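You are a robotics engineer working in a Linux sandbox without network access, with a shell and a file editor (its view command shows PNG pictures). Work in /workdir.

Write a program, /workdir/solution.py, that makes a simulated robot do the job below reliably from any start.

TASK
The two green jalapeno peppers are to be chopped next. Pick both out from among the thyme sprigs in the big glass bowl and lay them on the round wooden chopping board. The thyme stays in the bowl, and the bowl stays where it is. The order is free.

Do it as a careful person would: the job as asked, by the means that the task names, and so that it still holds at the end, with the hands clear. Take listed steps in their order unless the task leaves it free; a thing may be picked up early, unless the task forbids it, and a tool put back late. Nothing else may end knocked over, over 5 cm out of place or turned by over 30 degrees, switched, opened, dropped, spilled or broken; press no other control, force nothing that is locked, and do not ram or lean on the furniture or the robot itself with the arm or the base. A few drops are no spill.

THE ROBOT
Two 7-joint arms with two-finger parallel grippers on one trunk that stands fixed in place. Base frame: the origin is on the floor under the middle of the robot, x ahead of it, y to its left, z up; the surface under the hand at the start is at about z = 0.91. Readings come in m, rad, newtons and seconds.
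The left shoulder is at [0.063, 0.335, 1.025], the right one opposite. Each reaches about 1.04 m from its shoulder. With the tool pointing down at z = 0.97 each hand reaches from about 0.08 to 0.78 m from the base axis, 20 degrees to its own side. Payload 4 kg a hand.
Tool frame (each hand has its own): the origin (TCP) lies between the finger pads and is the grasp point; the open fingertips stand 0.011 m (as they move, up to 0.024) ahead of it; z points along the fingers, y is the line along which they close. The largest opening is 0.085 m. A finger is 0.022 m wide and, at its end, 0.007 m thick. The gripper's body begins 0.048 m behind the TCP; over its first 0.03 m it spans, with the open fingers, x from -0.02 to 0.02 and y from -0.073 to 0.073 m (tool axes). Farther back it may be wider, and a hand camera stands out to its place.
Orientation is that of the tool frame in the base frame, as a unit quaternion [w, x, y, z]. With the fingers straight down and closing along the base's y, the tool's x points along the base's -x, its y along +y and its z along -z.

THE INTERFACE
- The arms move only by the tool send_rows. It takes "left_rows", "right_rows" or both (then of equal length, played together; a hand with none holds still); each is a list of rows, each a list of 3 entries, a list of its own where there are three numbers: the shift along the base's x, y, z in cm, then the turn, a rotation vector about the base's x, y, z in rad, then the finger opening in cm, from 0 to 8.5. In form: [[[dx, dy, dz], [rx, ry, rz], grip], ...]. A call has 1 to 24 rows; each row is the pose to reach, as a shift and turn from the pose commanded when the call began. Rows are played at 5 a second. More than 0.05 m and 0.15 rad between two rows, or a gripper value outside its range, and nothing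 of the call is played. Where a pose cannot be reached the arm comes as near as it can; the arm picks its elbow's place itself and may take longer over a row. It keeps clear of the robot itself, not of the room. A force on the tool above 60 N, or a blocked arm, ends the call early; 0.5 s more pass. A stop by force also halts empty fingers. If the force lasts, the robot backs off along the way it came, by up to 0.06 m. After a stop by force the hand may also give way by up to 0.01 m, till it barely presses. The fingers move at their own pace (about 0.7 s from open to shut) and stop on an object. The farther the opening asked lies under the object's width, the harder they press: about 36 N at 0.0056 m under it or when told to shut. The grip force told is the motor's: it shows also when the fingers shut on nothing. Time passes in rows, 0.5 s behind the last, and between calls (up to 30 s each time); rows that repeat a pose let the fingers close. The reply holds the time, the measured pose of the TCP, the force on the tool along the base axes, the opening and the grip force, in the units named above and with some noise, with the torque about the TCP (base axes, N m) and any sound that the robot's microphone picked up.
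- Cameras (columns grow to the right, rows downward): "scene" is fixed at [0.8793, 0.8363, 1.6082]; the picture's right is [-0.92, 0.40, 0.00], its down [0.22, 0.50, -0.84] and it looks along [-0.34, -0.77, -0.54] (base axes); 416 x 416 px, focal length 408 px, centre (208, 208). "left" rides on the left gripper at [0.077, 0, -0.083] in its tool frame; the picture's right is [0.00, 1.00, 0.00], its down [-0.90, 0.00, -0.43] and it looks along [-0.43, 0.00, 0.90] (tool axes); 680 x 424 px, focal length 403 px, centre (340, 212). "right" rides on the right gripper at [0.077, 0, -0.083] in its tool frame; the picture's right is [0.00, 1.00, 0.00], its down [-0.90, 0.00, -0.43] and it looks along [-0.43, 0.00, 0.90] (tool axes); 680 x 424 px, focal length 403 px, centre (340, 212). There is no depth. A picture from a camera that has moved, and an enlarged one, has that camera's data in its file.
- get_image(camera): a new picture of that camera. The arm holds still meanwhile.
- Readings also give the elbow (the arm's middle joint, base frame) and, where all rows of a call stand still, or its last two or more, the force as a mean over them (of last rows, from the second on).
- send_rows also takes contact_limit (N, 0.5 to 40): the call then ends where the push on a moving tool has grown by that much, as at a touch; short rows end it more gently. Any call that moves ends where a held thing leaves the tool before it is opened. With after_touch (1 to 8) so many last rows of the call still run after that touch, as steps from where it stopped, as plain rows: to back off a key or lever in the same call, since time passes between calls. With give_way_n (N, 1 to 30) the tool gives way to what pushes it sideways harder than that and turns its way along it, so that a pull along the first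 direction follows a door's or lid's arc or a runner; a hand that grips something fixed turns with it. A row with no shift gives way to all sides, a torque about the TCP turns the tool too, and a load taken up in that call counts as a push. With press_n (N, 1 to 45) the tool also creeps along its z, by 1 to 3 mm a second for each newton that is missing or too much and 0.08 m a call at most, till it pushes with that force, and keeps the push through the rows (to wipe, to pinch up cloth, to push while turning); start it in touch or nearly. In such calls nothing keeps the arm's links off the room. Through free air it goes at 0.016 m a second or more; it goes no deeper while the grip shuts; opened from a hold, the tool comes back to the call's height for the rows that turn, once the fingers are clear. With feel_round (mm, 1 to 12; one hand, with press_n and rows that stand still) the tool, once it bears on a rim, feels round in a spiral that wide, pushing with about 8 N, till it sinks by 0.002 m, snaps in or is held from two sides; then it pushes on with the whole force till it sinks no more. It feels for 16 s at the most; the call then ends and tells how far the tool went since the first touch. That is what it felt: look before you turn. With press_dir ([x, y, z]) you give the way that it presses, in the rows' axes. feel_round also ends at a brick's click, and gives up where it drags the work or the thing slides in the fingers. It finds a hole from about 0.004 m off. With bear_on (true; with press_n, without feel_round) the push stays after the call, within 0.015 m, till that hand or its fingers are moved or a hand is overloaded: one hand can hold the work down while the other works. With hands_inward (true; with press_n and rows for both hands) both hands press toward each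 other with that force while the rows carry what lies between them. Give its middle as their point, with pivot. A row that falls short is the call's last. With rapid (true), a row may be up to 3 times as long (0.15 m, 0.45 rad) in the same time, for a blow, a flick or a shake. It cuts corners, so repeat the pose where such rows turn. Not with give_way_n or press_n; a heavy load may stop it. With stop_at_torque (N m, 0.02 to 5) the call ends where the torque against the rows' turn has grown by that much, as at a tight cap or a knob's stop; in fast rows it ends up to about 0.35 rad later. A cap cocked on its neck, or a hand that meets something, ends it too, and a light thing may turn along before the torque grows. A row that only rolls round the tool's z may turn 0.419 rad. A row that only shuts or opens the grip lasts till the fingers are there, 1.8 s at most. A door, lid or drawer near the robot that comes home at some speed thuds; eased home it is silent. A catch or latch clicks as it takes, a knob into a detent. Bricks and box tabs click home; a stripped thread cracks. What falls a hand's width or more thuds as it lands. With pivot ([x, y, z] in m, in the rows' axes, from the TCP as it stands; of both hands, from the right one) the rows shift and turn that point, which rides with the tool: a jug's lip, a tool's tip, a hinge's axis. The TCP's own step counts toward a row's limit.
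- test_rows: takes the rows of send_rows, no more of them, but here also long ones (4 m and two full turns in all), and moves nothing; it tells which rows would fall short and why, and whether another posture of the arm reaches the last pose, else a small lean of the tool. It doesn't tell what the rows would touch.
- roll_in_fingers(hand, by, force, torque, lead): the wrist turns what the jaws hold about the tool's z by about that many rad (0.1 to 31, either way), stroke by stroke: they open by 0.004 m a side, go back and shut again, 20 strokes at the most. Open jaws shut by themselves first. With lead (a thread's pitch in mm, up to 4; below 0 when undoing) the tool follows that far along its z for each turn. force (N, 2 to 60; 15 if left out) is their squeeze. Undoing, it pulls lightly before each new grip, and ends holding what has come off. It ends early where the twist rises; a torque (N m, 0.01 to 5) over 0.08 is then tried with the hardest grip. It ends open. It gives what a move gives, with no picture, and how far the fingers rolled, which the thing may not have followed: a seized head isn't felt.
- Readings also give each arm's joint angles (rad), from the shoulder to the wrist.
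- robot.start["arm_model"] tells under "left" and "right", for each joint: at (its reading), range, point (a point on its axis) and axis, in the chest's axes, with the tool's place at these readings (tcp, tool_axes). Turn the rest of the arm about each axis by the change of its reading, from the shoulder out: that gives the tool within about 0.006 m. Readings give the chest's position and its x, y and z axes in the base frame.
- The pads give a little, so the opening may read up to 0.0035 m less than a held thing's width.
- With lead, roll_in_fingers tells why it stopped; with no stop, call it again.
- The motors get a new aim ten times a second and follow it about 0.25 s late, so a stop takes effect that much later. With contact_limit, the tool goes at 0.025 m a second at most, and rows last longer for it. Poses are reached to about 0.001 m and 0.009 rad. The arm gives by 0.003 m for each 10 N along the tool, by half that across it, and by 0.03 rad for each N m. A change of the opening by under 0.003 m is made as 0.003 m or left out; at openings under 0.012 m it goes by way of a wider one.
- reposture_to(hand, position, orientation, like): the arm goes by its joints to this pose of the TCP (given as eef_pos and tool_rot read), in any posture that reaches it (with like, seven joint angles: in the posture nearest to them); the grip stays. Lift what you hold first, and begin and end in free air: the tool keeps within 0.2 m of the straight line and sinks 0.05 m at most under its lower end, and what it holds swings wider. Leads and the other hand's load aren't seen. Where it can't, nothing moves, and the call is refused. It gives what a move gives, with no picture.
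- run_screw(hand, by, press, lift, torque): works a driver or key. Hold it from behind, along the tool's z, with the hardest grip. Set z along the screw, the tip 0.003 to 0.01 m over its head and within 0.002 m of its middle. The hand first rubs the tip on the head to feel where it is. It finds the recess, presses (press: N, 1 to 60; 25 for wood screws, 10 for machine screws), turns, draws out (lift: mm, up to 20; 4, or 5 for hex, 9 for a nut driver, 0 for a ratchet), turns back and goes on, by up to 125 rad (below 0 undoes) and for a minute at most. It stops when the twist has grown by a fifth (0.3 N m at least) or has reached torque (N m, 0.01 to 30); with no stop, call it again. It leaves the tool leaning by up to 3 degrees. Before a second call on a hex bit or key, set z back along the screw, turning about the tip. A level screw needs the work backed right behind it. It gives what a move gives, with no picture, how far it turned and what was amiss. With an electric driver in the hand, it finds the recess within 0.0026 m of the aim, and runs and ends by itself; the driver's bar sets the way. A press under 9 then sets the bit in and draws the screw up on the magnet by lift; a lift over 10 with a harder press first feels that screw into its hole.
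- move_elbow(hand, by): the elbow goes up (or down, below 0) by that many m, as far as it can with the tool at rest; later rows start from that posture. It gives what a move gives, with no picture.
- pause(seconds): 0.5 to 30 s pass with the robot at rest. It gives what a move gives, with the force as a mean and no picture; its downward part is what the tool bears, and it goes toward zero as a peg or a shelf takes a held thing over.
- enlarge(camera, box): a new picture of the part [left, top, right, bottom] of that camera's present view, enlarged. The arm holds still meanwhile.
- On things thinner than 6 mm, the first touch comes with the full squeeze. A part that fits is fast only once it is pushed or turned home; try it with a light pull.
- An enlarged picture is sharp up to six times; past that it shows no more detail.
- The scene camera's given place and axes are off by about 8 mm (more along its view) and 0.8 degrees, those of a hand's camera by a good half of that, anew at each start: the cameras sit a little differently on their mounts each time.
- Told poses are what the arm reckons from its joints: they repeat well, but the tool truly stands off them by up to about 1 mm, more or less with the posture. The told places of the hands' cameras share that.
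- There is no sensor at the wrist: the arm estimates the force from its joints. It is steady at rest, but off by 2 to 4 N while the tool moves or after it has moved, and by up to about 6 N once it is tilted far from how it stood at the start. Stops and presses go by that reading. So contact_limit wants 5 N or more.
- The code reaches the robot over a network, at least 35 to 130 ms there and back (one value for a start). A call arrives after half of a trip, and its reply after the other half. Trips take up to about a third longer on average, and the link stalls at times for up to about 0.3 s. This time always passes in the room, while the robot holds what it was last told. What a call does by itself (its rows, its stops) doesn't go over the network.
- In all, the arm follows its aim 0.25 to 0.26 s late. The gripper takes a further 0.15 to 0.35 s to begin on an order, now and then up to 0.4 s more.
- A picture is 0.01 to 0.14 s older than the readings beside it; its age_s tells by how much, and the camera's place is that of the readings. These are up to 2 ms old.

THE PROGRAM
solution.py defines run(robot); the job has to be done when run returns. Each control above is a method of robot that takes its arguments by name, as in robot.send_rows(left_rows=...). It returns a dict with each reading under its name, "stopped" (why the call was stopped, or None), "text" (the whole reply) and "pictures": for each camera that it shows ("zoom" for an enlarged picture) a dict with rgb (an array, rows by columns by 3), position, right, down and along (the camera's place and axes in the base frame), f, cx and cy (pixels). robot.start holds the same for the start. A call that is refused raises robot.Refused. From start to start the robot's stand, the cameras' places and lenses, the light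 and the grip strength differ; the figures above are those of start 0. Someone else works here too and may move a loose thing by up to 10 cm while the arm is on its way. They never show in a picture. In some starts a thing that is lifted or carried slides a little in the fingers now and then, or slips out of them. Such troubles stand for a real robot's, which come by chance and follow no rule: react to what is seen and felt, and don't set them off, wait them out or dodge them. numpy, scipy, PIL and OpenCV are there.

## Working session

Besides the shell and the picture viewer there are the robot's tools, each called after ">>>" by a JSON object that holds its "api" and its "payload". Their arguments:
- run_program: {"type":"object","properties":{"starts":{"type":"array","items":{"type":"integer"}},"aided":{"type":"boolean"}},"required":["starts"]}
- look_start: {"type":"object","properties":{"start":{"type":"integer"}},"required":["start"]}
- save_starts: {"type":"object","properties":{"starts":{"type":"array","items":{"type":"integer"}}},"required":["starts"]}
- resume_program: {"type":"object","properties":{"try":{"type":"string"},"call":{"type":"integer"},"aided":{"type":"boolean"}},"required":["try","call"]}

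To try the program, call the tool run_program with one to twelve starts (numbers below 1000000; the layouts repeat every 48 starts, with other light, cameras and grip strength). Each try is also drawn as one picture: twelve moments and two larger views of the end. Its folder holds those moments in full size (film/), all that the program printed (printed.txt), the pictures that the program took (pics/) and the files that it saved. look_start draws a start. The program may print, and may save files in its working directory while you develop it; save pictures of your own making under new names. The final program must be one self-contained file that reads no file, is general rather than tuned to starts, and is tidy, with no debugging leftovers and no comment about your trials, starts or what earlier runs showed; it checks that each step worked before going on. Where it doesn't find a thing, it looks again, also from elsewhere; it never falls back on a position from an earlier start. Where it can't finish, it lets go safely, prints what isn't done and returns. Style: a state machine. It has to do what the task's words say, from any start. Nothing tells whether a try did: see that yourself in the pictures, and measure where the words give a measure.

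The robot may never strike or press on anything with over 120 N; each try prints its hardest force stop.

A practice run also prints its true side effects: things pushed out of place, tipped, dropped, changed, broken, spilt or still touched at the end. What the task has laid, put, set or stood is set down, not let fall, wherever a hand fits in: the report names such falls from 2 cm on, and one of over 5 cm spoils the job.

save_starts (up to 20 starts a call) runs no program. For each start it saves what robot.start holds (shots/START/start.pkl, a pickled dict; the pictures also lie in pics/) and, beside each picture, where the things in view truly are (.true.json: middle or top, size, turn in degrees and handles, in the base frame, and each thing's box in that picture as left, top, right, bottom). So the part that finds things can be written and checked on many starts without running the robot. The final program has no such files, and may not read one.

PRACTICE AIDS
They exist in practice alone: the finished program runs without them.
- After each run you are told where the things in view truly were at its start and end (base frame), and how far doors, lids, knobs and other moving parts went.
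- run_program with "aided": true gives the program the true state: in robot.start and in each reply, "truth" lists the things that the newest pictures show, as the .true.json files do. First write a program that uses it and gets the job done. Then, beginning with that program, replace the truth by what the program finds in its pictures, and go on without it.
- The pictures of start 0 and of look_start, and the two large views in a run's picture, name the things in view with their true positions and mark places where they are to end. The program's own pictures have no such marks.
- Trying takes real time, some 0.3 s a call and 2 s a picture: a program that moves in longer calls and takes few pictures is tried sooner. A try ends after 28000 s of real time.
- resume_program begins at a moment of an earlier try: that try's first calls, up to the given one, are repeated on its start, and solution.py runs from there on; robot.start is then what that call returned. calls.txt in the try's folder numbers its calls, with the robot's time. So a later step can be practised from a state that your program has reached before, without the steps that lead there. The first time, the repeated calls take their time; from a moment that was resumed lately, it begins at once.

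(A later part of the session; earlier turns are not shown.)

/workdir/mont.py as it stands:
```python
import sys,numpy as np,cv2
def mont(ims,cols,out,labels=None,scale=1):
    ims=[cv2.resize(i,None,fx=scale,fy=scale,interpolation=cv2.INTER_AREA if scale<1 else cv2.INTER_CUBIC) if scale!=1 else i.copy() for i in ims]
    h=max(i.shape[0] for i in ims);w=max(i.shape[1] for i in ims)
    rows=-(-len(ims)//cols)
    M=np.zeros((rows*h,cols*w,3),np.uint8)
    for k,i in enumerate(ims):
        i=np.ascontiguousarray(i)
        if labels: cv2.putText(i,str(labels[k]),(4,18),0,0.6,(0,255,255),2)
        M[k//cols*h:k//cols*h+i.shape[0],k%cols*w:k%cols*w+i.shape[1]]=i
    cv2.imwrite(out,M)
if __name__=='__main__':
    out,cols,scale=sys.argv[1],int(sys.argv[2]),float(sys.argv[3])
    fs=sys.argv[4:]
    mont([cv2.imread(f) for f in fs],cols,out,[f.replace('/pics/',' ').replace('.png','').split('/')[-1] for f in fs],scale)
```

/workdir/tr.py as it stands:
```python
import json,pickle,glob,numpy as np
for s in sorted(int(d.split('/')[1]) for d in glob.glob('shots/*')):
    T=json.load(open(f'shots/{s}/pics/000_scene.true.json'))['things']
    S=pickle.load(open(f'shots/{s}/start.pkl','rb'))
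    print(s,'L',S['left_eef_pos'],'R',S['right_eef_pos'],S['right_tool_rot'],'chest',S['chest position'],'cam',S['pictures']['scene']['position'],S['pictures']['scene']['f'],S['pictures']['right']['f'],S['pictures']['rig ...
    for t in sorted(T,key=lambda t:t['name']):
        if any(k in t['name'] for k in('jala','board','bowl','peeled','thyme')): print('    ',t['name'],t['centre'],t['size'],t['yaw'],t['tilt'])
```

View /workdir/v/a.png

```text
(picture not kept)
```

>>> {"api": "save_starts", "payload": {"starts": [20,21,22,23,24,25,26,27,28,29,30,31,32,33,34,35]}}

```text
shots/20: start.pkl, pics/000_scene.true.json, pics/000_right.true.json, pics/000_left.true.json
shots/21: start.pkl, pics/000_scene.true.json, pics/000_right.true.json, pics/000_left.true.json
shots/22: start.pkl, pics/000_scene.true.json, pics/000_right.true.json, pics/000_left.true.json
shots/23: start.pkl, pics/000_scene.true.json, pics/000_right.true.json, pics/000_left.true.json
shots/24: start.pkl, pics/000_scene.true.json, pics/000_right.true.json, pics/000_left.true.json
shots/25: start.pkl, pics/000_scene.true.json, pics/000_right.true.json, pics/000_left.true.json
shots/26: start.pkl, pics/000_scene.true.json, pics/000_right.true.json, pics/000_left.true.json
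shots/27: start.pkl, pics/000_scene.true.json, pics/000_right.true.json, pics/000_left.true.json
shots/28: start.pkl, pics/000_scene.true.json, pics/000_right.true.json, pics/000_left.true.json
shots/29: start.pkl, pics/000_scene.true.json, pics/000_right.true.json, pics/000_left.true.json
shots/30: start.pkl, pics/000_scene.true.json, pics/000_right.true.json, pics/000_left.true.json
shots/31: start.pkl, pics/000_scene.true.json, pics/000_right.true.json, pics/000_left.true.json
shots/32: start.pkl, pics/000_scene.true.json, pics/000_right.true.json, pics/000_left.true.json
shots/33: start.pkl, pics/000_scene.true.json, pics/000_right.true.json, pics/000_left.true.json
shots/34: start.pkl, pics/000_scene.true.json, pics/000_right.true.json, pics/000_left.true.json
shots/35: start.pkl, pics/000_scene.true.json, pics/000_right.true.json, pics/000_left.true.json
```

```bash
cd /workdir; python3 tr.py | tail -n 84 | cut -c1-170 | grep -v onion; python3 mont.py v/a.png 4 1 shots/{20..35}/pics/000_scene.png; python3 mont.py v/b.png 2 2 shots/{2,8,3,14}/pics/000_scene.png
```

```text
     round chopping board [0.636, 0.15, 0.925] [0.457, 0.457, 0.03] -155.0 0
21 L [0.3422, 0.1566, 1.2159] R [0.3414, -0.158, 1.2008] [0.0, 0.0, 1.0, 0.0] chest [0.0001, -0.0001, 1.0247] cam [ 0.9589 -0.4936  1.7418] 463.3 403.3 (424, 680, 3) [-0.
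     jalapeno pepper [0.807, -0.18, 0.931] [0.094, 0.03, 0.027] -78.0 23
     jalapeno pepper [0.751, -0.179, 0.93] [0.099, 0.03, 0.027] -19.0 36
     round chopping board [0.686, 0.2, 0.925] [0.457, 0.457, 0.03] -155.0 0
22 L [0.359, 0.1123, 1.2118] R [0.4094, -0.2096, 1.1656] [0.001, 0.0, 1.0, 0.0] chest [0.0001, -0.0, 1.0247] cam [ 1.2313 -0.1427  1.7919] 491.3 403.3 (424, 680, 3) [-0.0
     glass mixing bowl [0.739, -0.098, 0.96] [0.296, 0.296, 0.1] -90.0 0
     jalapeno pepper [0.757, -0.13, 0.931] [0.094, 0.03, 0.027] -78.0 23
     jalapeno pepper [0.701, -0.129, 0.93] [0.099, 0.03, 0.027] -19.0 36
     round chopping board [0.636, 0.25, 0.925] [0.457, 0.457, 0.03] -155.0 0
23 L [0.357, 0.1186, 1.1652] R [0.3245, -0.1912, 1.2288] [0.0, 0.001, 1.0, 0.0] chest [0.0002, 0.0001, 1.0247] cam [1.2926 0.2763 1.7026] 425.6 403.3 (424, 680, 3) [-0.07
     jalapeno pepper [0.707, -0.18, 0.931] [0.094, 0.03, 0.027] -78.0 23
     jalapeno pepper [0.651, -0.179, 0.93] [0.099, 0.03, 0.027] -19.0 36
     round chopping board [0.586, 0.2, 0.925] [0.457, 0.457, 0.03] -155.0 0
24 L [0.3614, 0.1018, 1.1658] R [0.3444, -0.1519, 1.1654] [0.001, 0.0, 1.0, 0.0] chest [0.0001, 0.0, 1.0248] cam [ 1.2344 -0.3024  1.679 ] 482.5 403.3 (424, 680, 3) [-0.0
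     jalapeno pepper [0.757, -0.18, 0.931] [0.094, 0.03, 0.027] -78.0 23
     jalapeno pepper [0.701, -0.179, 0.93] [0.099, 0.03, 0.027] -19.0 36
     round chopping board [0.636, 0.2, 0.925] [0.457, 0.457, 0.03] -155.0 0
25 L [0.3636, 0.0962, 1.1652] R [0.3992, -0.2274, 1.1648] [-0.001, -0.001, 1.0, 0.0] chest [-0.0001, 0.0001, 1.0249] cam [ 1.2091 -0.1621  1.7939] 480.9 403.3 (424, 680, 
     glass mixing bowl [0.739, -0.198, 0.96] [0.296, 0.296, 0.1] -90.0 0
     jalapeno pepper [0.757, -0.23, 0.931] [0.094, 0.03, 0.027] -78.0 23
     jalapeno pepper [0.701, -0.229, 0.93] [0.099, 0.03, 0.027] -19.0 36
     round chopping board [0.636, 0.15, 0.925] [0.457, 0.457, 0.03] -155.0 0
26 L [0.3556, 0.1213, 1.165] R [0.298, -0.5868, 1.2058] [0.0, 0.001, 1.0, 0.0] chest [0.0001, -0.0002, 1.0246] cam [ 1.7409 -0.1141  2.0484] 517.3 403.3 (424, 680, 3) [-0
     jalapeno pepper [0.807, -0.18, 0.931] [0.094, 0.03, 0.027] -78.0 23
     jalapeno pepper [0.751, -0.179, 0.93] [0.099, 0.03, 0.027] -19.0 36
     round chopping board [0.686, 0.2, 0.925] [0.457, 0.457, 0.03] -155.0 0
27 L [0.3442, 0.1523, 1.165] R [0.3576, -0.117, 1.1653] [0.001, 0.0, 1.0, 0.0] chest [-0.0001, -0.0, 1.0248] cam [1.2214 0.5416 1.7652] 406.6 403.3 (424, 680, 3) [-0.077 
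     glass mixing bowl [0.739, -0.098, 0.96] [0.296, 0.296, 0.1] -90.0 0
     jalapeno pepper [0.757, -0.13, 0.931] [0.094, 0.03, 0.027] -78.0 23
     jalapeno pepper [0.701, -0.129, 0.93] [0.099, 0.03, 0.027] -19.0 36
     round chopping board [0.636, 0.25, 0.925] [0.457, 0.457, 0.03] -155.0 0
28 L [0.3594, 0.1121, 1.1649] R [0.4051, -0.2173, 1.1654] [0.001, 0.0, 1.0, 0.0] chest [-0.0, 0.0001, 1.0248] cam [0.8015 0.9223 1.5769] 415.5 403.3 (424, 680, 3) [-0.077
     glass mixing bowl [0.689, -0.148, 0.96] [0.296, 0.296, 0.1] -90.0 0
     jalapeno pepper [0.707, -0.18, 0.931] [0.094, 0.03, 0.027] -78.0 23
     jalapeno pepper [0.651, -0.179, 0.93] [0.099, 0.03, 0.027] -19.0 36
     round chopping board [0.586, 0.2, 0.925] [0.457, 0.457, 0.03] -155.0 0
29 L [0.351, 0.1351, 1.2049] R [0.4067, -0.2146, 1.1653] [0.001, 0.001, 1.0, 0.0] chest [-0.0002, 0.0, 1.0249] cam [1.339  0.2359 1.7166] 431.7 403.3 (424, 680, 3) [-0.07
     jalapeno pepper [0.757, -0.18, 0.931] [0.094, 0.03, 0.027] -78.0 23
     jalapeno pepper [0.701, -0.179, 0.93] [0.099, 0.03, 0.027] -19.0 36
     round chopping board [0.636, 0.2, 0.925] [0.457, 0.457, 0.03] -155.0 0
30 L [0.3588, 0.1128, 1.1648] R [0.4038, -0.2205, 1.1652] [0.0, 0.001, 1.0, 0.0] chest [-0.0001, -0.0, 1.0247] cam [ 1.4124 -0.0089  1.5954] 481.9 403.3 (424, 680, 3) [-0
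     glass mixing bowl [0.739, -0.198, 0.96] [0.296, 0.296, 0.1] -90.0 0
     jalapeno pepper [0.757, -0.23, 0.931] [0.094, 0.03, 0.027] -78.0 23
     jalapeno pepper [0.701, -0.229, 0.93] [0.099, 0.03, 0.027] -19.0 36
     round chopping board [0.636, 0.15, 0.925] [0.457, 0.457, 0.03] -155.0 0
31 L [0.3652, 0.0903, 1.1653] R [0.4075, -0.2131, 1.1652] [0.0, 0.0, 1.0, 0.0] chest [-0.0001, 0.0, 1.0246] cam [ 1.195  -0.0928  1.8637] 477.5 403.3 (424, 680, 3) [-0.07
     jalapeno pepper [0.807, -0.18, 0.931] [0.094, 0.03, 0.027] -78.0 23
     jalapeno pepper [0.751, -0.179, 0.93] [0.099, 0.03, 0.027] -19.0 36
     round chopping board [0.686, 0.2, 0.925] [0.457, 0.457, 0.03] -155.0 0
32 L [0.3582, 0.1146, 1.1647] R [0.3464, -0.1473, 1.1653] [0.001, 0.0, 1.0, 0.0] chest [0.0, -0.0001, 1.0249] cam [1.1091 0.471  1.8816] 402.9 403.3 (424, 680, 3) [-0.077
     jalapeno pepper [0.757, -0.13, 0.931] [0.094, 0.03, 0.027] -78.0 23
     jalapeno pepper [0.701, -0.129, 0.93] [0.099, 0.03, 0.027] -19.0 36
     round chopping board [0.636, 0.25, 0.925] [0.457, 0.457, 0.03] -155.0 0
33 L [0.3502, 0.138, 1.2084] R [0.4058, -0.2172, 1.1657] [0.001, 0.0, 1.0, 0.0] chest [0.0, -0.0, 1.0247] cam [1.1001 0.7754 1.5586] 378.8 403.3 (424, 680, 3) [-0.077  0.
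     glass mixing bowl [0.689, -0.148, 0.96] [0.296, 0.296, 0.1] -90.0 0
     jalapeno pepper [0.707, -0.18, 0.931] [0.094, 0.03, 0.027] -78.0 23
     jalapeno pepper [0.651, -0.179, 0.93] [0.099, 0.03, 0.027] -19.0 36
     round chopping board [0.586, 0.2, 0.925] [0.457, 0.457, 0.03] -155.0 0
34 L [0.3467, 0.1457, 1.208] R [0.3492, -0.1397, 1.1651] [0.0, 0.0, 1.0, 0.0] chest [0.0, -0.0, 1.0249] cam [0.9742 0.6964 1.7838] 401.1 403.3 (424, 680, 3) [-0.077  0.  
     glass mixing bowl [0.739, -0.148, 0.96] [0.296, 0.296, 0.1] -90.0 0
     jalapeno pepper [0.757, -0.18, 0.931] [0.094, 0.03, 0.027] -78.0 23
     jalapeno pepper [0.701, -0.179, 0.93] [0.099, 0.03, 0.027] -19.0 36
     round chopping board [0.636, 0.2, 0.925] [0.457, 0.457, 0.03] -155.0 0
35 L [0.3583, 0.1171, 1.165] R [0.3359, -0.17, 1.2397] [0.0, 0.001, 1.0, 0.0] chest [-0.0, -0.0001, 1.0248] cam [ 1.3491 -0.0728  1.7136] 459.1 403.3 (424, 680, 3) [-0.07
     jalapeno pepper [0.807, -0.18, 0.931] [0.094, 0.03, 0.027] -78.0 23
     jalapeno pepper [0.751, -0.179, 0.93] [0.099, 0.03, 0.027] -19.0 36
     round chopping board [0.686, 0.2, 0.925] [0.457, 0.457, 0.03] -155.0 0
```

View /workdir/v/a.png

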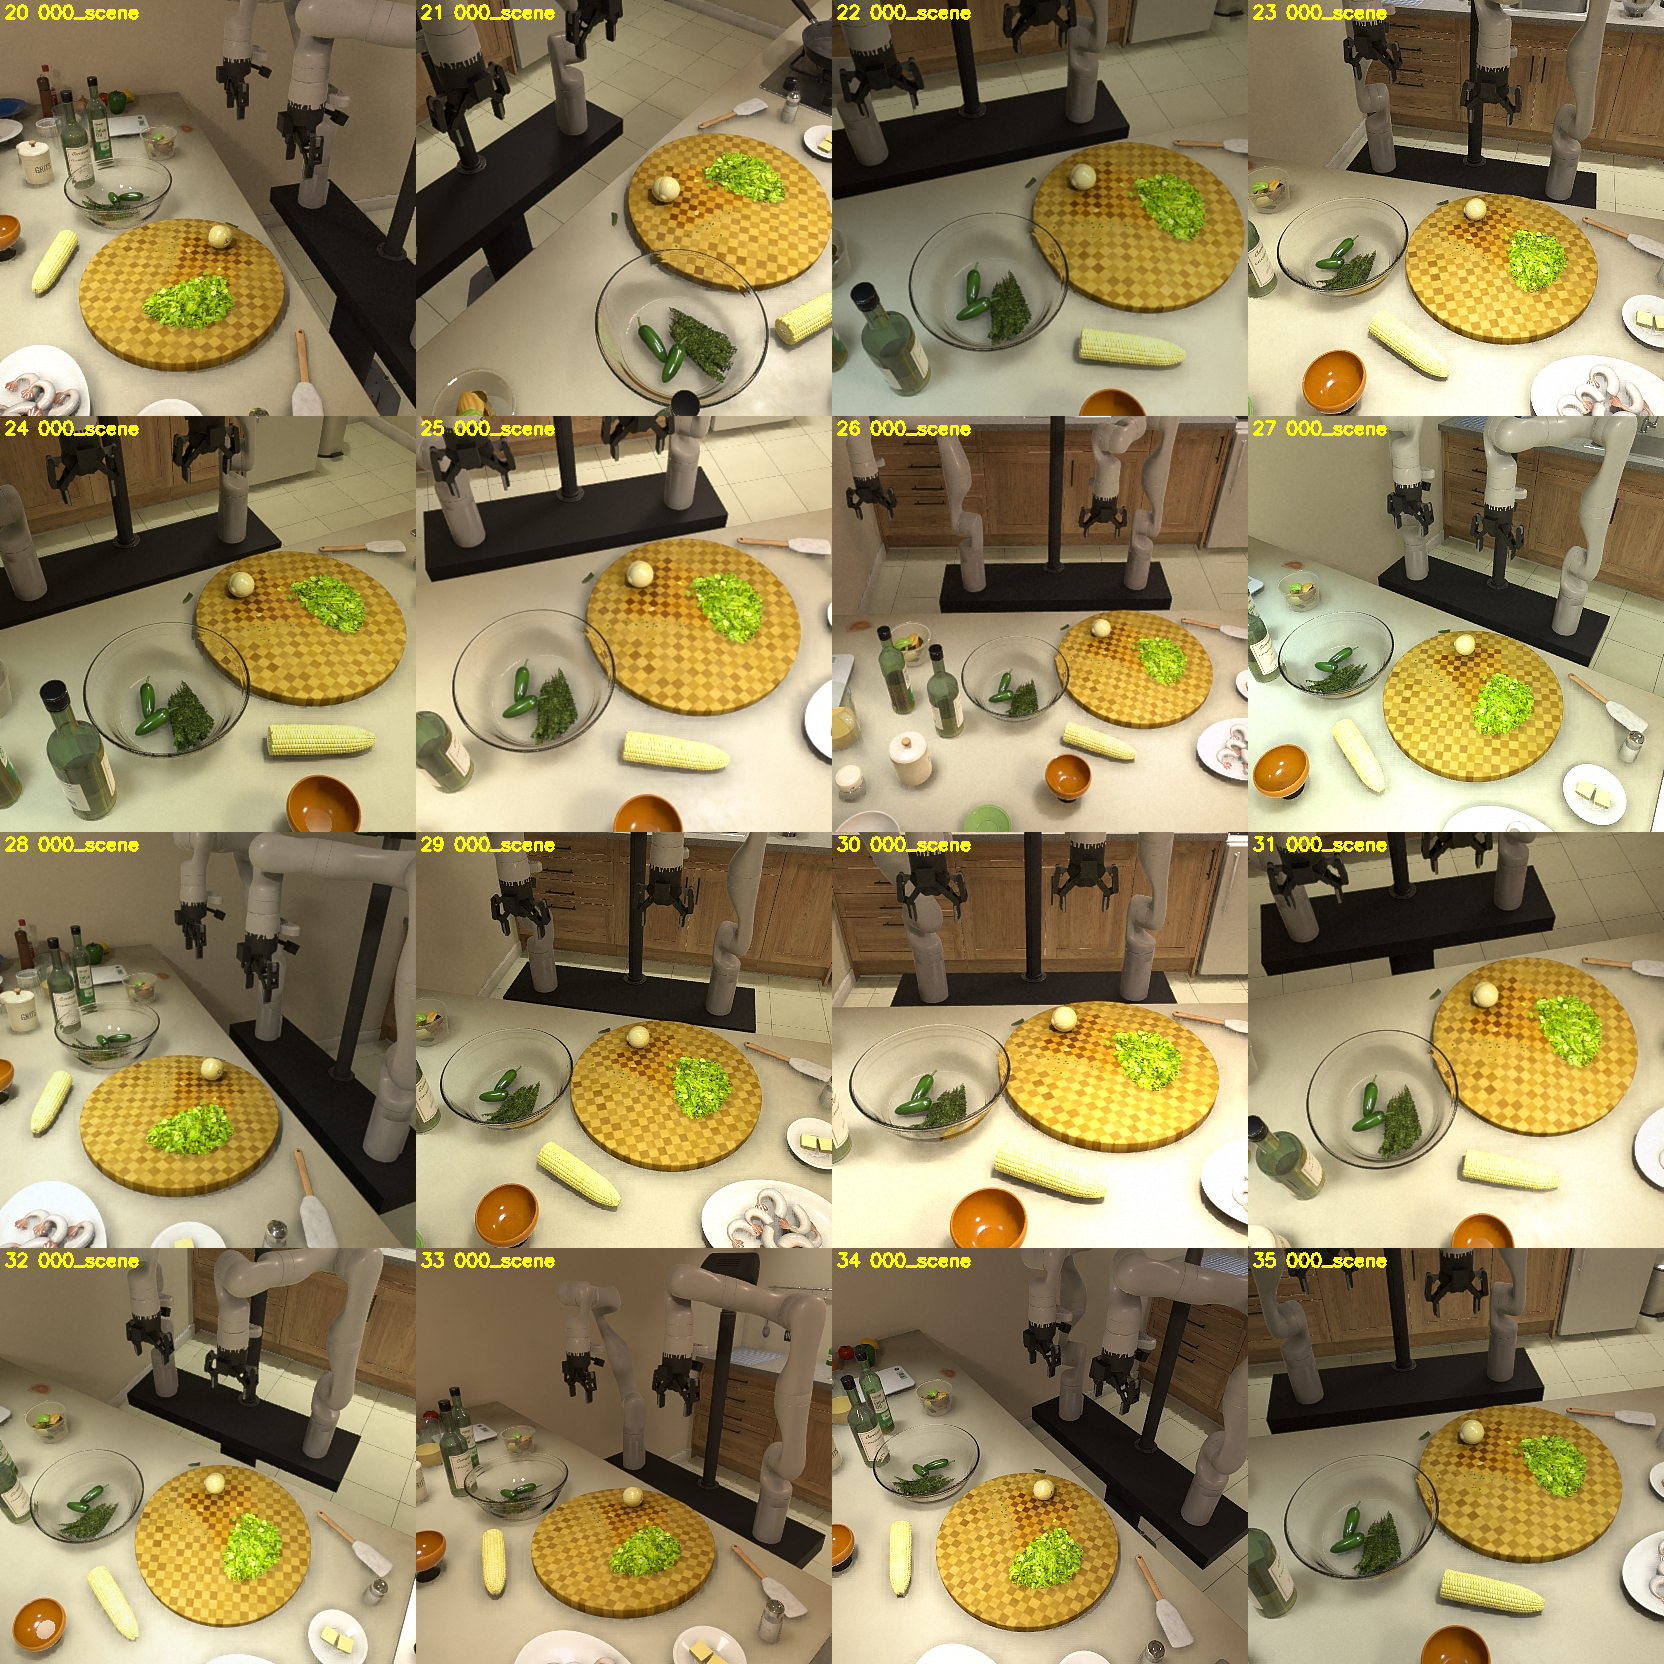

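View /workdir/v/b.png

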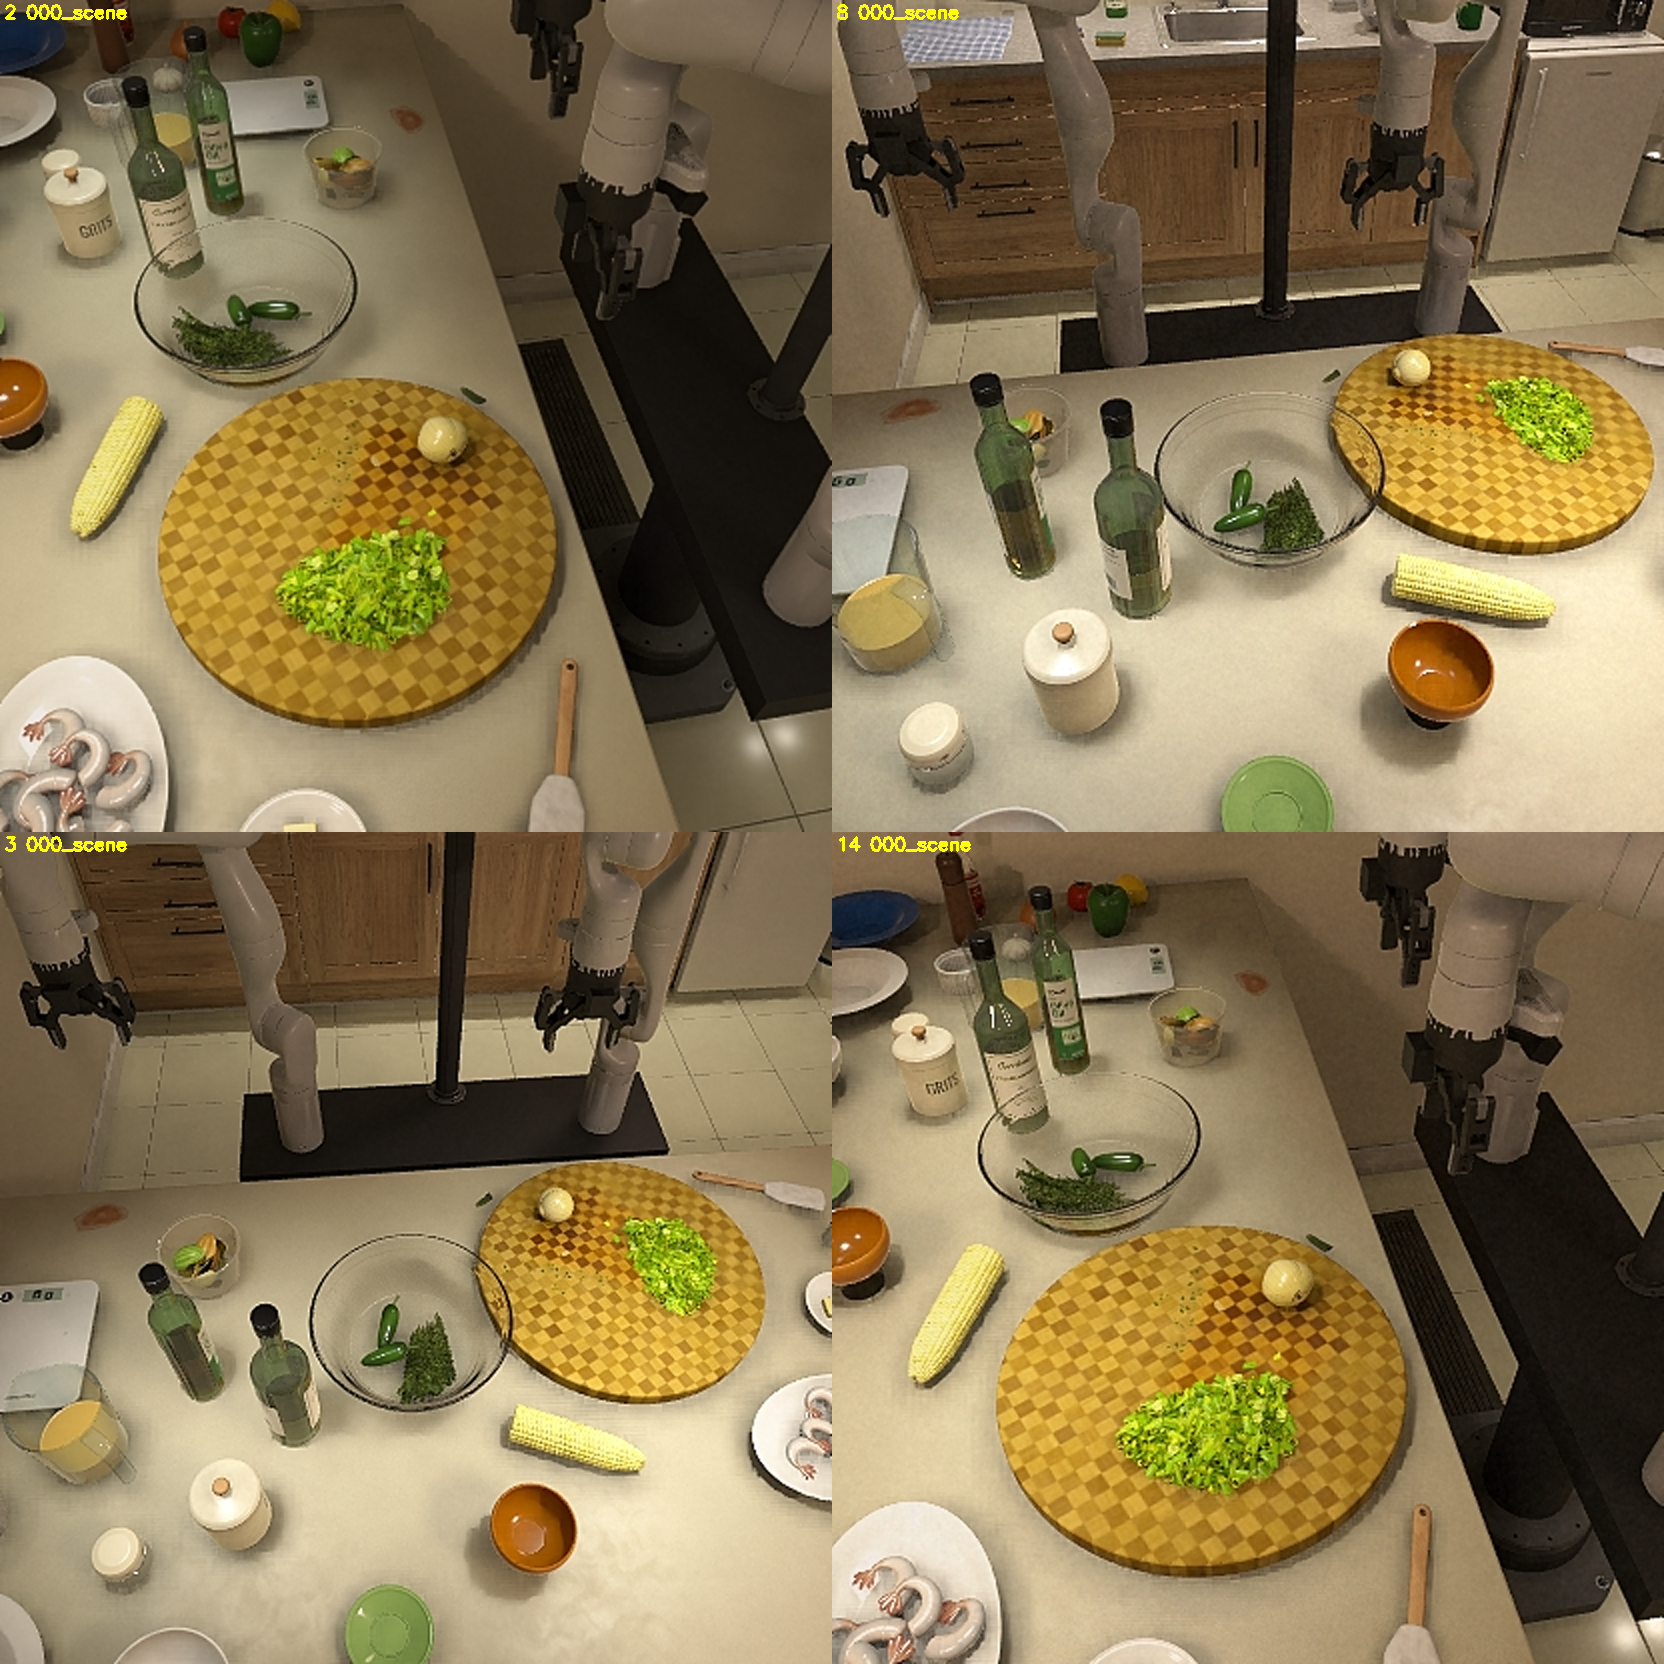

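```bash
cd /workdir; cat > solution.py <<'E'
import numpy as np, pickle, time
from scipy.spatial.transform import Rotation as Rot

def rot(q): return Rot.from_quat([q[1],q[2],q[3],q[0]])
SH=np.array([0.06,-0.33,1.025])
def tool(p,yaw,tilt):
    R=Rot.from_euler('z',yaw)*Rot.from_euler('x',np.pi)
    d=p[:2]-SH[:2]; d=d/np.linalg.norm(d)
    return Rot.from_rotvec(np.array([d[1],-d[0],0])*tilt)*R
def run(robot):
    st={'r':robot.start}; log=[robot.start]
    def move(p,R,g,**k):
        r=st['r'];p0=np.array(r['right_eef_pos']);R0=rot(r['right_tool_rot'])
        d=p-p0; w=(R*R0.inv()).as_rotvec()
        n=int(max(np.linalg.norm(d)/0.035,np.linalg.norm(w)/0.14))+1
        t=time.time()
        r=robot.send_rows(right_rows=[[list(d*100*i/n),list(w*i/n),g] for i in range(1,n+1)],**k)
        print('move',p,n,time.time()-t,list(r.get('pictures',{})),list(r));print(r['text'])
        st['r']=r;log.append(r)
    def pic(c):
        t=time.time();r=robot.get_image(camera=c);log.append(r);print('pic',c,time.time()-t,list(r),r['text'])
    T=robot.start['truth']
    T=T['things'] if isinstance(T,dict) else T
    P=[np.array(t['centre']) for t in T if 'jala' in t['name']]
    c=(P[0]+P[1])/2+[0.01,0.03,0]
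    p=c+[-0.15,0,0.23]; move(p,tool(p,np.pi,0),8.5); pic('right')
    p=c+[-0.15,0,0.23]; move(p,tool(p,np.pi/2,0.2),8.5); pic('right')
    p=c+[-0.06,0,0.23]; move(p,tool(p,0,0.44),8.5); pic('right'); pic('scene')
    p=c+[-0.06,0.2,0.30]; move(p,tool(p,0.3,0.8),8.5); pic('right')
    p=c+[-0.06,-0.02,0.12]; move(p,tool(p,0,0.4),8.5); pic('right');pic('scene')
    r=robot.enlarge(camera='right',box=[200,100,480,320]);log.append(r);print(r['text'],{k:{a:(b.shape if a=='rgb' else b) for a,b in v.items()} for k,v in r['pictures'].items()})
    r=robot.enlarge(camera='scene',box=[150,100,400,350]);log.append(r);print(r['text'],{k:{a:(b.shape if a=='rgb' else b) for a,b in v.items()} for k,v in r['pictures'].items()})
    r=robot.test_rows(right_rows=[[[i*2,0,0],[0,0,0],8.5] for i in range(1,10)]);print(r)
    for g in (6.5,4.5,3,0):
        move(p,tool(p,0,0.4),g); pic('right')
    p=c+[-0.04,-0.03,0.07]; move(p,tool(p,1.4,0.26),8.5); pic('right');pic('scene');pic('left')
    p=c+[-0.15,0,0.23]; move(p,tool(p,1.4,0.2),8.5)
    pickle.dump(log,open('log.pkl','wb'))
E
```

```text
(no output)
```

>>> {"api": "run_program", "payload": {"starts": [1], "aided": true}}

```text
start 1: the program ran to its end; ended at 25 s after 28 calls; force stops 0; side effects: none; picture: runs/003_start1/film.png
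truly, at the start (base frame, m): jalapeno pepper middle [0.807, -0.18, 0.931], turned -78.0 degrees; round chopping board middle [0.686, 0.2, 0.925], turned -155.0 degrees; jalapeno pepper middle [0.751, -0.179, 0.93], turned -19.0 degrees; peeled onion middle [0.572, 0.113, 0.966], turned -89.0 degrees; green onion trimming middle [0.51, 0.006, 0.912], turned -55.0 degrees; garlic chip middle [0.656, 0.116, 0.942], turned -72.0 degrees; dishwasher start button middle [0.442, -0.03, 0.771], slid to -0.0 (shut 0.0, open 0.002); dishwasher program dial middle [0.433, 0.25, 0.777], turned to 0.0 degrees (shut 0.0, open 240.0)
truly, at the end (base frame, m): jalapeno pepper middle [0.807, -0.18, 0.931], turned -78.0 degrees; round chopping board middle [0.686, 0.2, 0.925], turned -155.0 degrees; jalapeno pepper middle [0.751, -0.179, 0.93], turned -19.0 degrees; glass mixing bowl middle [0.789, -0.148, 0.96], turned -90.0 degrees; peeled onion middle [0.572, 0.113, 0.966], turned -89.0 degrees; thyme sprig middle [0.822, -0.152, 0.943], turned -14.0 degrees; thyme sprig middle [0.804, -0.099, 0.932], turned 4.0 degrees; thyme sprig middle [0.819, -0.114, 0.942], turned 1.0 degrees; thyme sprig middle [0.826, -0.132, 0.943], turned -4.0 degrees; green onion trimming middle [0.51, 0.006, 0.912], turned -55.0 degrees; thyme sprig middle [0.818, -0.12, 0.93], turned 1.0 degrees; thyme sprig middle [0.827, -0.14, 0.932], turned -3.0 degrees; thyme sprig middle [0.831, -0.154, 0.933], turned -10.0 degrees; lid middle [0.895, -0.325, 1.197], turned -160.0 degrees; white wine bottle middle [0.895, -0.325, 1.058], turned -160.0 degrees; garlic chip middle [0.656, 0.116, 0.942], turned -72.0 degrees
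truly, parts that move: dishwasher start button slides from 0 (shut) to 2 (open) mm: -0 at the start, -0 to -0 on the way, -0 at the end; dishwasher program dial turns from 0 (shut) to 240 (open) degrees: 0 at the start, 0 to 0 on the way, 0 at the end
width', 'right_finger_force', 'right_joint angles', 'right_elbow', "right joints allow a turn about the tool's z of", 'chest position', 'chest axes', 'truth', 'pictures']
t: 22.4
left_eef_pos: [0.365, 0.0924, 1.165]
left_tool_rot: [0.0, -0.001, 1.0, 0.0]
left_wrist_force: [0.4, 1.3, 0.8]
left_torque: [-0.11, -0.02, 0.05]
left_gripper_width: 0.0851
left_finger_force: 0.1
left_joint angles: [0.607, 0.18, -0.066, 1.278, 0.012, 1.684, 2.47]
left_elbow: [0.124, 0.2918, 1.4391]
right_eef_pos: [0.7493, -0.18, 1.0001]
right_tool_rot: [0.062, 0.755, 0.642, 0.114]
right_wrist_force: [-0.4, 2.1, 0.3]
right_torque: [-0.39, -0.12, -0.19]
right_gripper_width: 0.0847
right_finger_force: 0.0
right_joint angles: [0.269, 0.833, 0.161, 0.77, -0.131, 1.286, 1.253]
right_elbow: [0.3621, -0.2521, 1.3071]
right joints allow a turn about the tool's z of: [4.538, -1.92]
chest position: [-0.0, 0.0002, 1.0247]
chest axes: [[1.0, 0.0, 0.0], [0.0, 1.0, 0.0], [0.0, 0.0, 1.0]]
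pic right 0.6540324687957764 ['stopped', 'text', 'taken', 'truth', 'pictures'] taken
pic scene 0.44735097885131836 ['stopped', 'text', 'taken', 'truth', 'pictures'] taken
pic left 0.46428823471069336 ['stopped', 'text', 'taken', 'truth', 'pictures'] taken
move [ 0.639  -0.1495  1.1605] 6 1.5799329280853271 [] ['stopped', 'text', 't', 'left_eef_pos', 'left_tool_rot', 'left_wrist_force', 'left_torque', 'left_gripper_width', 'left_finger_force', 'left_joint angles', 'left_elbow', 'right_eef_pos', 'right_tool_rot', 'right_wrist_force', 'right_torque', 'right_gripper_width', 'right_finger_force', 'right_joint angles', 'right_elbow', "right joints allow a turn about the tool's z of", 'chest position', 'chest axes', 'truth', 'pictures']
t: 24.5
left_eef_pos: [0.3651, 0.0925, 1.1649]
left_tool_rot: [0.0, -0.001, 1.0, 0.0]
left_wrist_force: [0.8, 2.7, 1.1]
left_torque: [-0.35, 0.05, 0.08]
left_gripper_width: 0.0851
left_finger_force: 0.1
left_joint angles: [0.607, 0.18, -0.066, 1.278, 0.012, 1.684, 2.47]
left_elbow: [0.124, 0.2918, 1.4391]
right_eef_pos: [0.6381, -0.1483, 1.1606]
right_tool_rot: [0.04, 0.761, 0.64, 0.094]
right_wrist_force: [-0.1, 1.5, -0.8]
right_torque: [-0.14, -0.42, -0.07]
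right_gripper_width: 0.0847
right_finger_force: 0.0
right_joint angles: [0.356, 0.614, 0.148, 0.649, -0.096, 1.677, 1.136]
right_elbow: [0.29, -0.25, 1.3681]
right joints allow a turn about the tool's z of: [4.363, -2.094]
chest position: [0.0001, 0.0002, 1.0247]
chest axes: [[1.0, 0.0, -0.0001], [0.0, 1.0, 0.0], [0.0001, 0.0, 1.0]]
```

```bash
cd /workdir; ls runs/003_start1 runs/003_start1/*/; cat runs/003_start1/calls.txt | cut -c1-200; grep -v '^left_\|^chest' runs/003_start1/printed.txt | cut -c1-700 | grep -v '^move\|^pic' | head -120
```

```text
runs/003_start1:
calls.txt
film
film.png
log.pkl
pics
printed.txt
solution.py

runs/003_start1/film/:
00_0s.png
01_5s.png
02_5s.png
03_9s.png
04_9s.png
05_14s.png
06_14s.png
07_19s.png
08_19s.png
09_23s.png
10_23s.png
11_25s.png

runs/003_start1/pics/:
000_left.json
000_left.png
000_right.json
000_right.png
000_scene.json
000_scene.png
002_right.json
002_right.png
005_right.json
005_right.png
007_right.json
007_right.png
008_scene.json
008_scene.png
010_right.json
010_right.png
012_right.json
012_right.png
013_scene.json
013_scene.png
014_zoom.json
014_zoom.png
015_zoom.json
015_zoom.png
018_right.json
018_right.png
020_right.json
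020_right.png
022_right.json
022_right.png
025_right.json
025_right.png
027_right.json
027_right.png
028_scene.json
028_scene.png
029_left.json
029_left.png
1 2.2 s send_rows
2 2.3 s get_image
3 5.3 s send_rows
4 5.5 s get_image
5 8.6 s send_rows
6 8.7 s get_image
7 8.8 s get_image
8 10.8 s send_rows
9 10.9 s get_image
10 13.3 s send_rows
11 13.4 s get_image
12 13.5 s get_image
13 13.6 s enlarge
14 13.8 s enlarge
15 13.9 s test_rows
16 15.2 s send_rows
17 15.3 s get_image
18 16.6 s send_rows
19 16.7 s get_image
20 18.0 s send_rows
21 18.1 s get_image
22 19.4 s send_rows
23 19.5 s get_image
24 22.4 s send_rows
25 22.4 s get_image
26 22.6 s get_image
27 22.7 s get_image
28 24.5 s send_rows
t: 2.2
right_eef_pos: [0.5995, -0.1515, 1.1672]
right_tool_rot: [0.001, 0.0, 1.0, 0.0]
right_wrist_force: [-0.4, 1.0, 0.3]
right_torque: [-0.27, -0.13, -0.25]
right_gripper_width: 0.0851
right_finger_force: 0.0
right_joint angles: [0.318, 0.761, 0.005, 0.323, -0.003, 2.056, 2.824]
right_elbow: [0.3371, -0.244, 1.3299]
right hand out of reach, approached as far as the arm can: row 8 (row 8: joint 6 at its end (1 is at the shoulder); short by 0.007 m and 0.0 rad)
right joints allow a turn about the tool's z of: [5.934, -0.175]
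t: 5.3
right_eef_pos: [0.6387, -0.1495, 1.162]
right_tool_rot: [0.048, 0.705, 0.702, 0.09]
right_wrist_force: [0.1, 1.3, -0.2]
right_torque: [-0.36, -0.04, -0.18]
right_gripper_width: 0.0851
right_finger_force: 0.1
right_joint angles: [0.367, 0.62, 0.194, 0.639, -0.127, 1.688, 1.319]
right_elbow: [0.2911, -0.2471, 1.3671]
right joints allow a turn about the tool's z of: [4.538, -1.745]
t: 8.6
right_eef_pos: [0.7284, -0.1494, 1.1606]
right_tool_rot: [-0.057, 0.976, 0.0, 0.209]
right_wrist_force: [-0.7, 0.5, -2.0]
right_torque: [-0.05, -0.32, -0.15]
right_gripper_width: 0.0851
right_finger_force: 0.0
right_joint angles: [0.414, 0.67, 0.459, 0.651, -0.351, 1.428, -0.134]
right_elbow: [0.3042, -0.23, 1.353]
right joints allow a turn about the tool's z of: [2.967, -3.316]
t: 10.8
right_eef_pos: [0.7306, 0.0507, 1.2294]
right_tool_rot: [-0.139, 0.911, 0.14, 0.363]
right_wrist_force: [0.5, 0.0, -3.2]
right_torque: [0.03, -0.51, 0.07]
right_gripper_width: 0.0851
right_finger_force: 0.1
right_joint angles: [0.649, 0.627, 0.372, 0.707, -0.318, 1.044, -0.084]
right_elbow: [0.2611, -0.1838, 1.3641]
right joints allow a turn about the tool's z of: [3.142, -3.316]
t: 13.3
right_eef_pos: [0.7281, -0.1686, 1.05]
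right_tool_rot: [-0.048, 0.98, 0.0, 0.195]
right_wrist_force: [-0.4, 1.0, -1.4]
right_torque: [-0.24, -0.07, -0.36]
right_gripper_width: 0.0851
right_finger_force: 0.0
right_joint angles: [0.438, 0.658, 0.436, 1.026, -0.337, 1.11, -0.049]
right_elbow: [0.297, -0.225, 1.3559]
right joints allow a turn about the tool's z of: [3.316, -3.491]
1.93 times; it has an f, cx and cy of its own {'zoom': {'position': array([ 0.7678, -0.1795,  1.1562]), 'right': array([ 0.0167, -0.9954, -0.0937]), 'down': array([-0.9983, -0.0216,  0.0527]), 'along': array([-0.0545,  0.0927, -0.9943]), 'f': 777.3, 'cx': 340.0, 'cy': 215.9, 'age_s': 0.045, 'rgb': (424, 680, 3)}}
1.66 times; it has an f, cx and cy of its own {'zoom': {'position': array([ 0.6321, -0.5787,  1.7168]), 'right': array([0.9993, 0.038 , 0.    ]), 'down': array([ 0.0286, -0.7515, -0.6591]), 'along': array([-0.0251,  0.6586, -0.7521]), 'f': 661.0, 'cx': 96.5, 'cy': 179.7, 'age_s': 0.075, 'rgb': (416, 416, 3)}}
{'stopped': None, 'text': 'right hand would fall short: row 6, 7, 8, 9 (row 6: joint 4 at its end (1 is at the shoulder); short by 0.015 m and 0.0 rad; no clear posture reaches the last pose from here; it does with the tool turned by [0.349, -0.384, 0.105] rad about the base axes)', 'right hand would fall short': 'row 6, 7, 8, 9 (row 6: joint 4 at its end (1 is at the shoulder); short by 0.015 m and 0.0 rad; no clear posture reaches the last pose from here; it does with the tool turned by [0.349, -0.384, 0.105] rad about the base axes)', 'truth': [{'name': 'jalapeno pepper', 'centre': [0.807, -0.18, 0.931], 'size': [0.094, 0.03, 0.027], 'yaw': -78.0, 'tilt': 23, 'foot_top_z': [0.907, 0.954]}
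t: 15.2
right_eef_pos: [0.7289, -0.1709, 1.0509]
right_tool_rot: [-0.048, 0.98, -0.001, 0.194]
right_wrist_force: [0.8, 1.7, -1.7]
right_torque: [-0.37, 0.02, -0.18]
right_gripper_width: 0.0651
right_finger_force: 0.1
right_joint angles: [0.433, 0.66, 0.436, 1.019, -0.337, 1.115, -0.045]
right_elbow: [0.298, -0.2259, 1.3562]
right joints allow a turn about the tool's z of: [3.316, -3.491]
t: 16.6
right_eef_pos: [0.7294, -0.1693, 1.0508]
right_tool_rot: [-0.043, 0.981, 0.0, 0.191]
right_wrist_force: [0.0, 0.8, -1.8]
right_torque: [-0.16, -0.13, -0.11]
right_gripper_width: 0.0451
right_finger_force: 0.0
right_joint angles: [0.438, 0.668, 0.44, 0.998, -0.33, 1.134, -0.056]
right_elbow: [0.301, -0.2239, 1.353]
right joints allow a turn about the tool's z of: [3.316, -3.491]
t: 18.0
right_eef_pos: [0.7287, -0.1695, 1.0506]
right_tool_rot: [-0.048, 0.98, -0.001, 0.194]
right_wrist_force: [0.5, 1.1, -0.1]
right_torque: [-0.22, -0.09, -0.14]
right_gripper_width: 0.0299
right_finger_force: 0.0
right_joint angles: [0.436, 0.658, 0.436, 1.021, -0.337, 1.112, -0.049]
right_elbow: [0.2979, -0.2262, 1.3559]
right joints allow a turn about the tool's z of: [3.316, -3.491]
t: 19.4
right_eef_pos: [0.7287, -0.1695, 1.0505]
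right_tool_rot: [-0.048, 0.98, -0.001, 0.194]
right_wrist_force: [0.4, 1.1, -0.3]
right_torque: [-0.22, -0.13, -0.13]
right_gripper_width: 0.0
right_finger_force: 20.0
right_joint angles: [0.436, 0.658, 0.436, 1.021, -0.337, 1.112, -0.049]
right_elbow: [0.2979, -0.2262, 1.3559]
right joints allow a turn about the tool's z of: [3.316, -3.491]
t: 22.4
right_eef_pos: [0.7493, -0.18, 1.0001]
right_tool_rot: [0.062, 0.755, 0.642, 0.114]
right_wrist_force: [-0.4, 2.1, 0.3]
right_torque: [-0.39, -0.12, -0.19]
right_gripper_width: 0.0847
right_finger_force: 0.0
right_joint angles: [0.269, 0.833, 0.161, 0.77, -0.131, 1.286, 1.253]
right_elbow: [0.3621, -0.2521, 1.3071]
right joints allow a turn about the tool's z of: [4.538, -1.92]
t: 24.5
right_eef_pos: [0.6381, -0.1483, 1.1606]
right_tool_rot: [0.04, 0.761, 0.64, 0.094]
right_wrist_force: [-0.1, 1.5, -0.8]
right_torque: [-0.14, -0.42, -0.07]
right_gripper_width: 0.0847
right_finger_force: 0.0
right_joint angles: [0.356, 0.614, 0.148, 0.649, -0.096, 1.677, 1.136]
right_elbow: [0.29, -0.25, 1.3681]
right joints allow a turn about the tool's z of: [4.363, -2.094]
```

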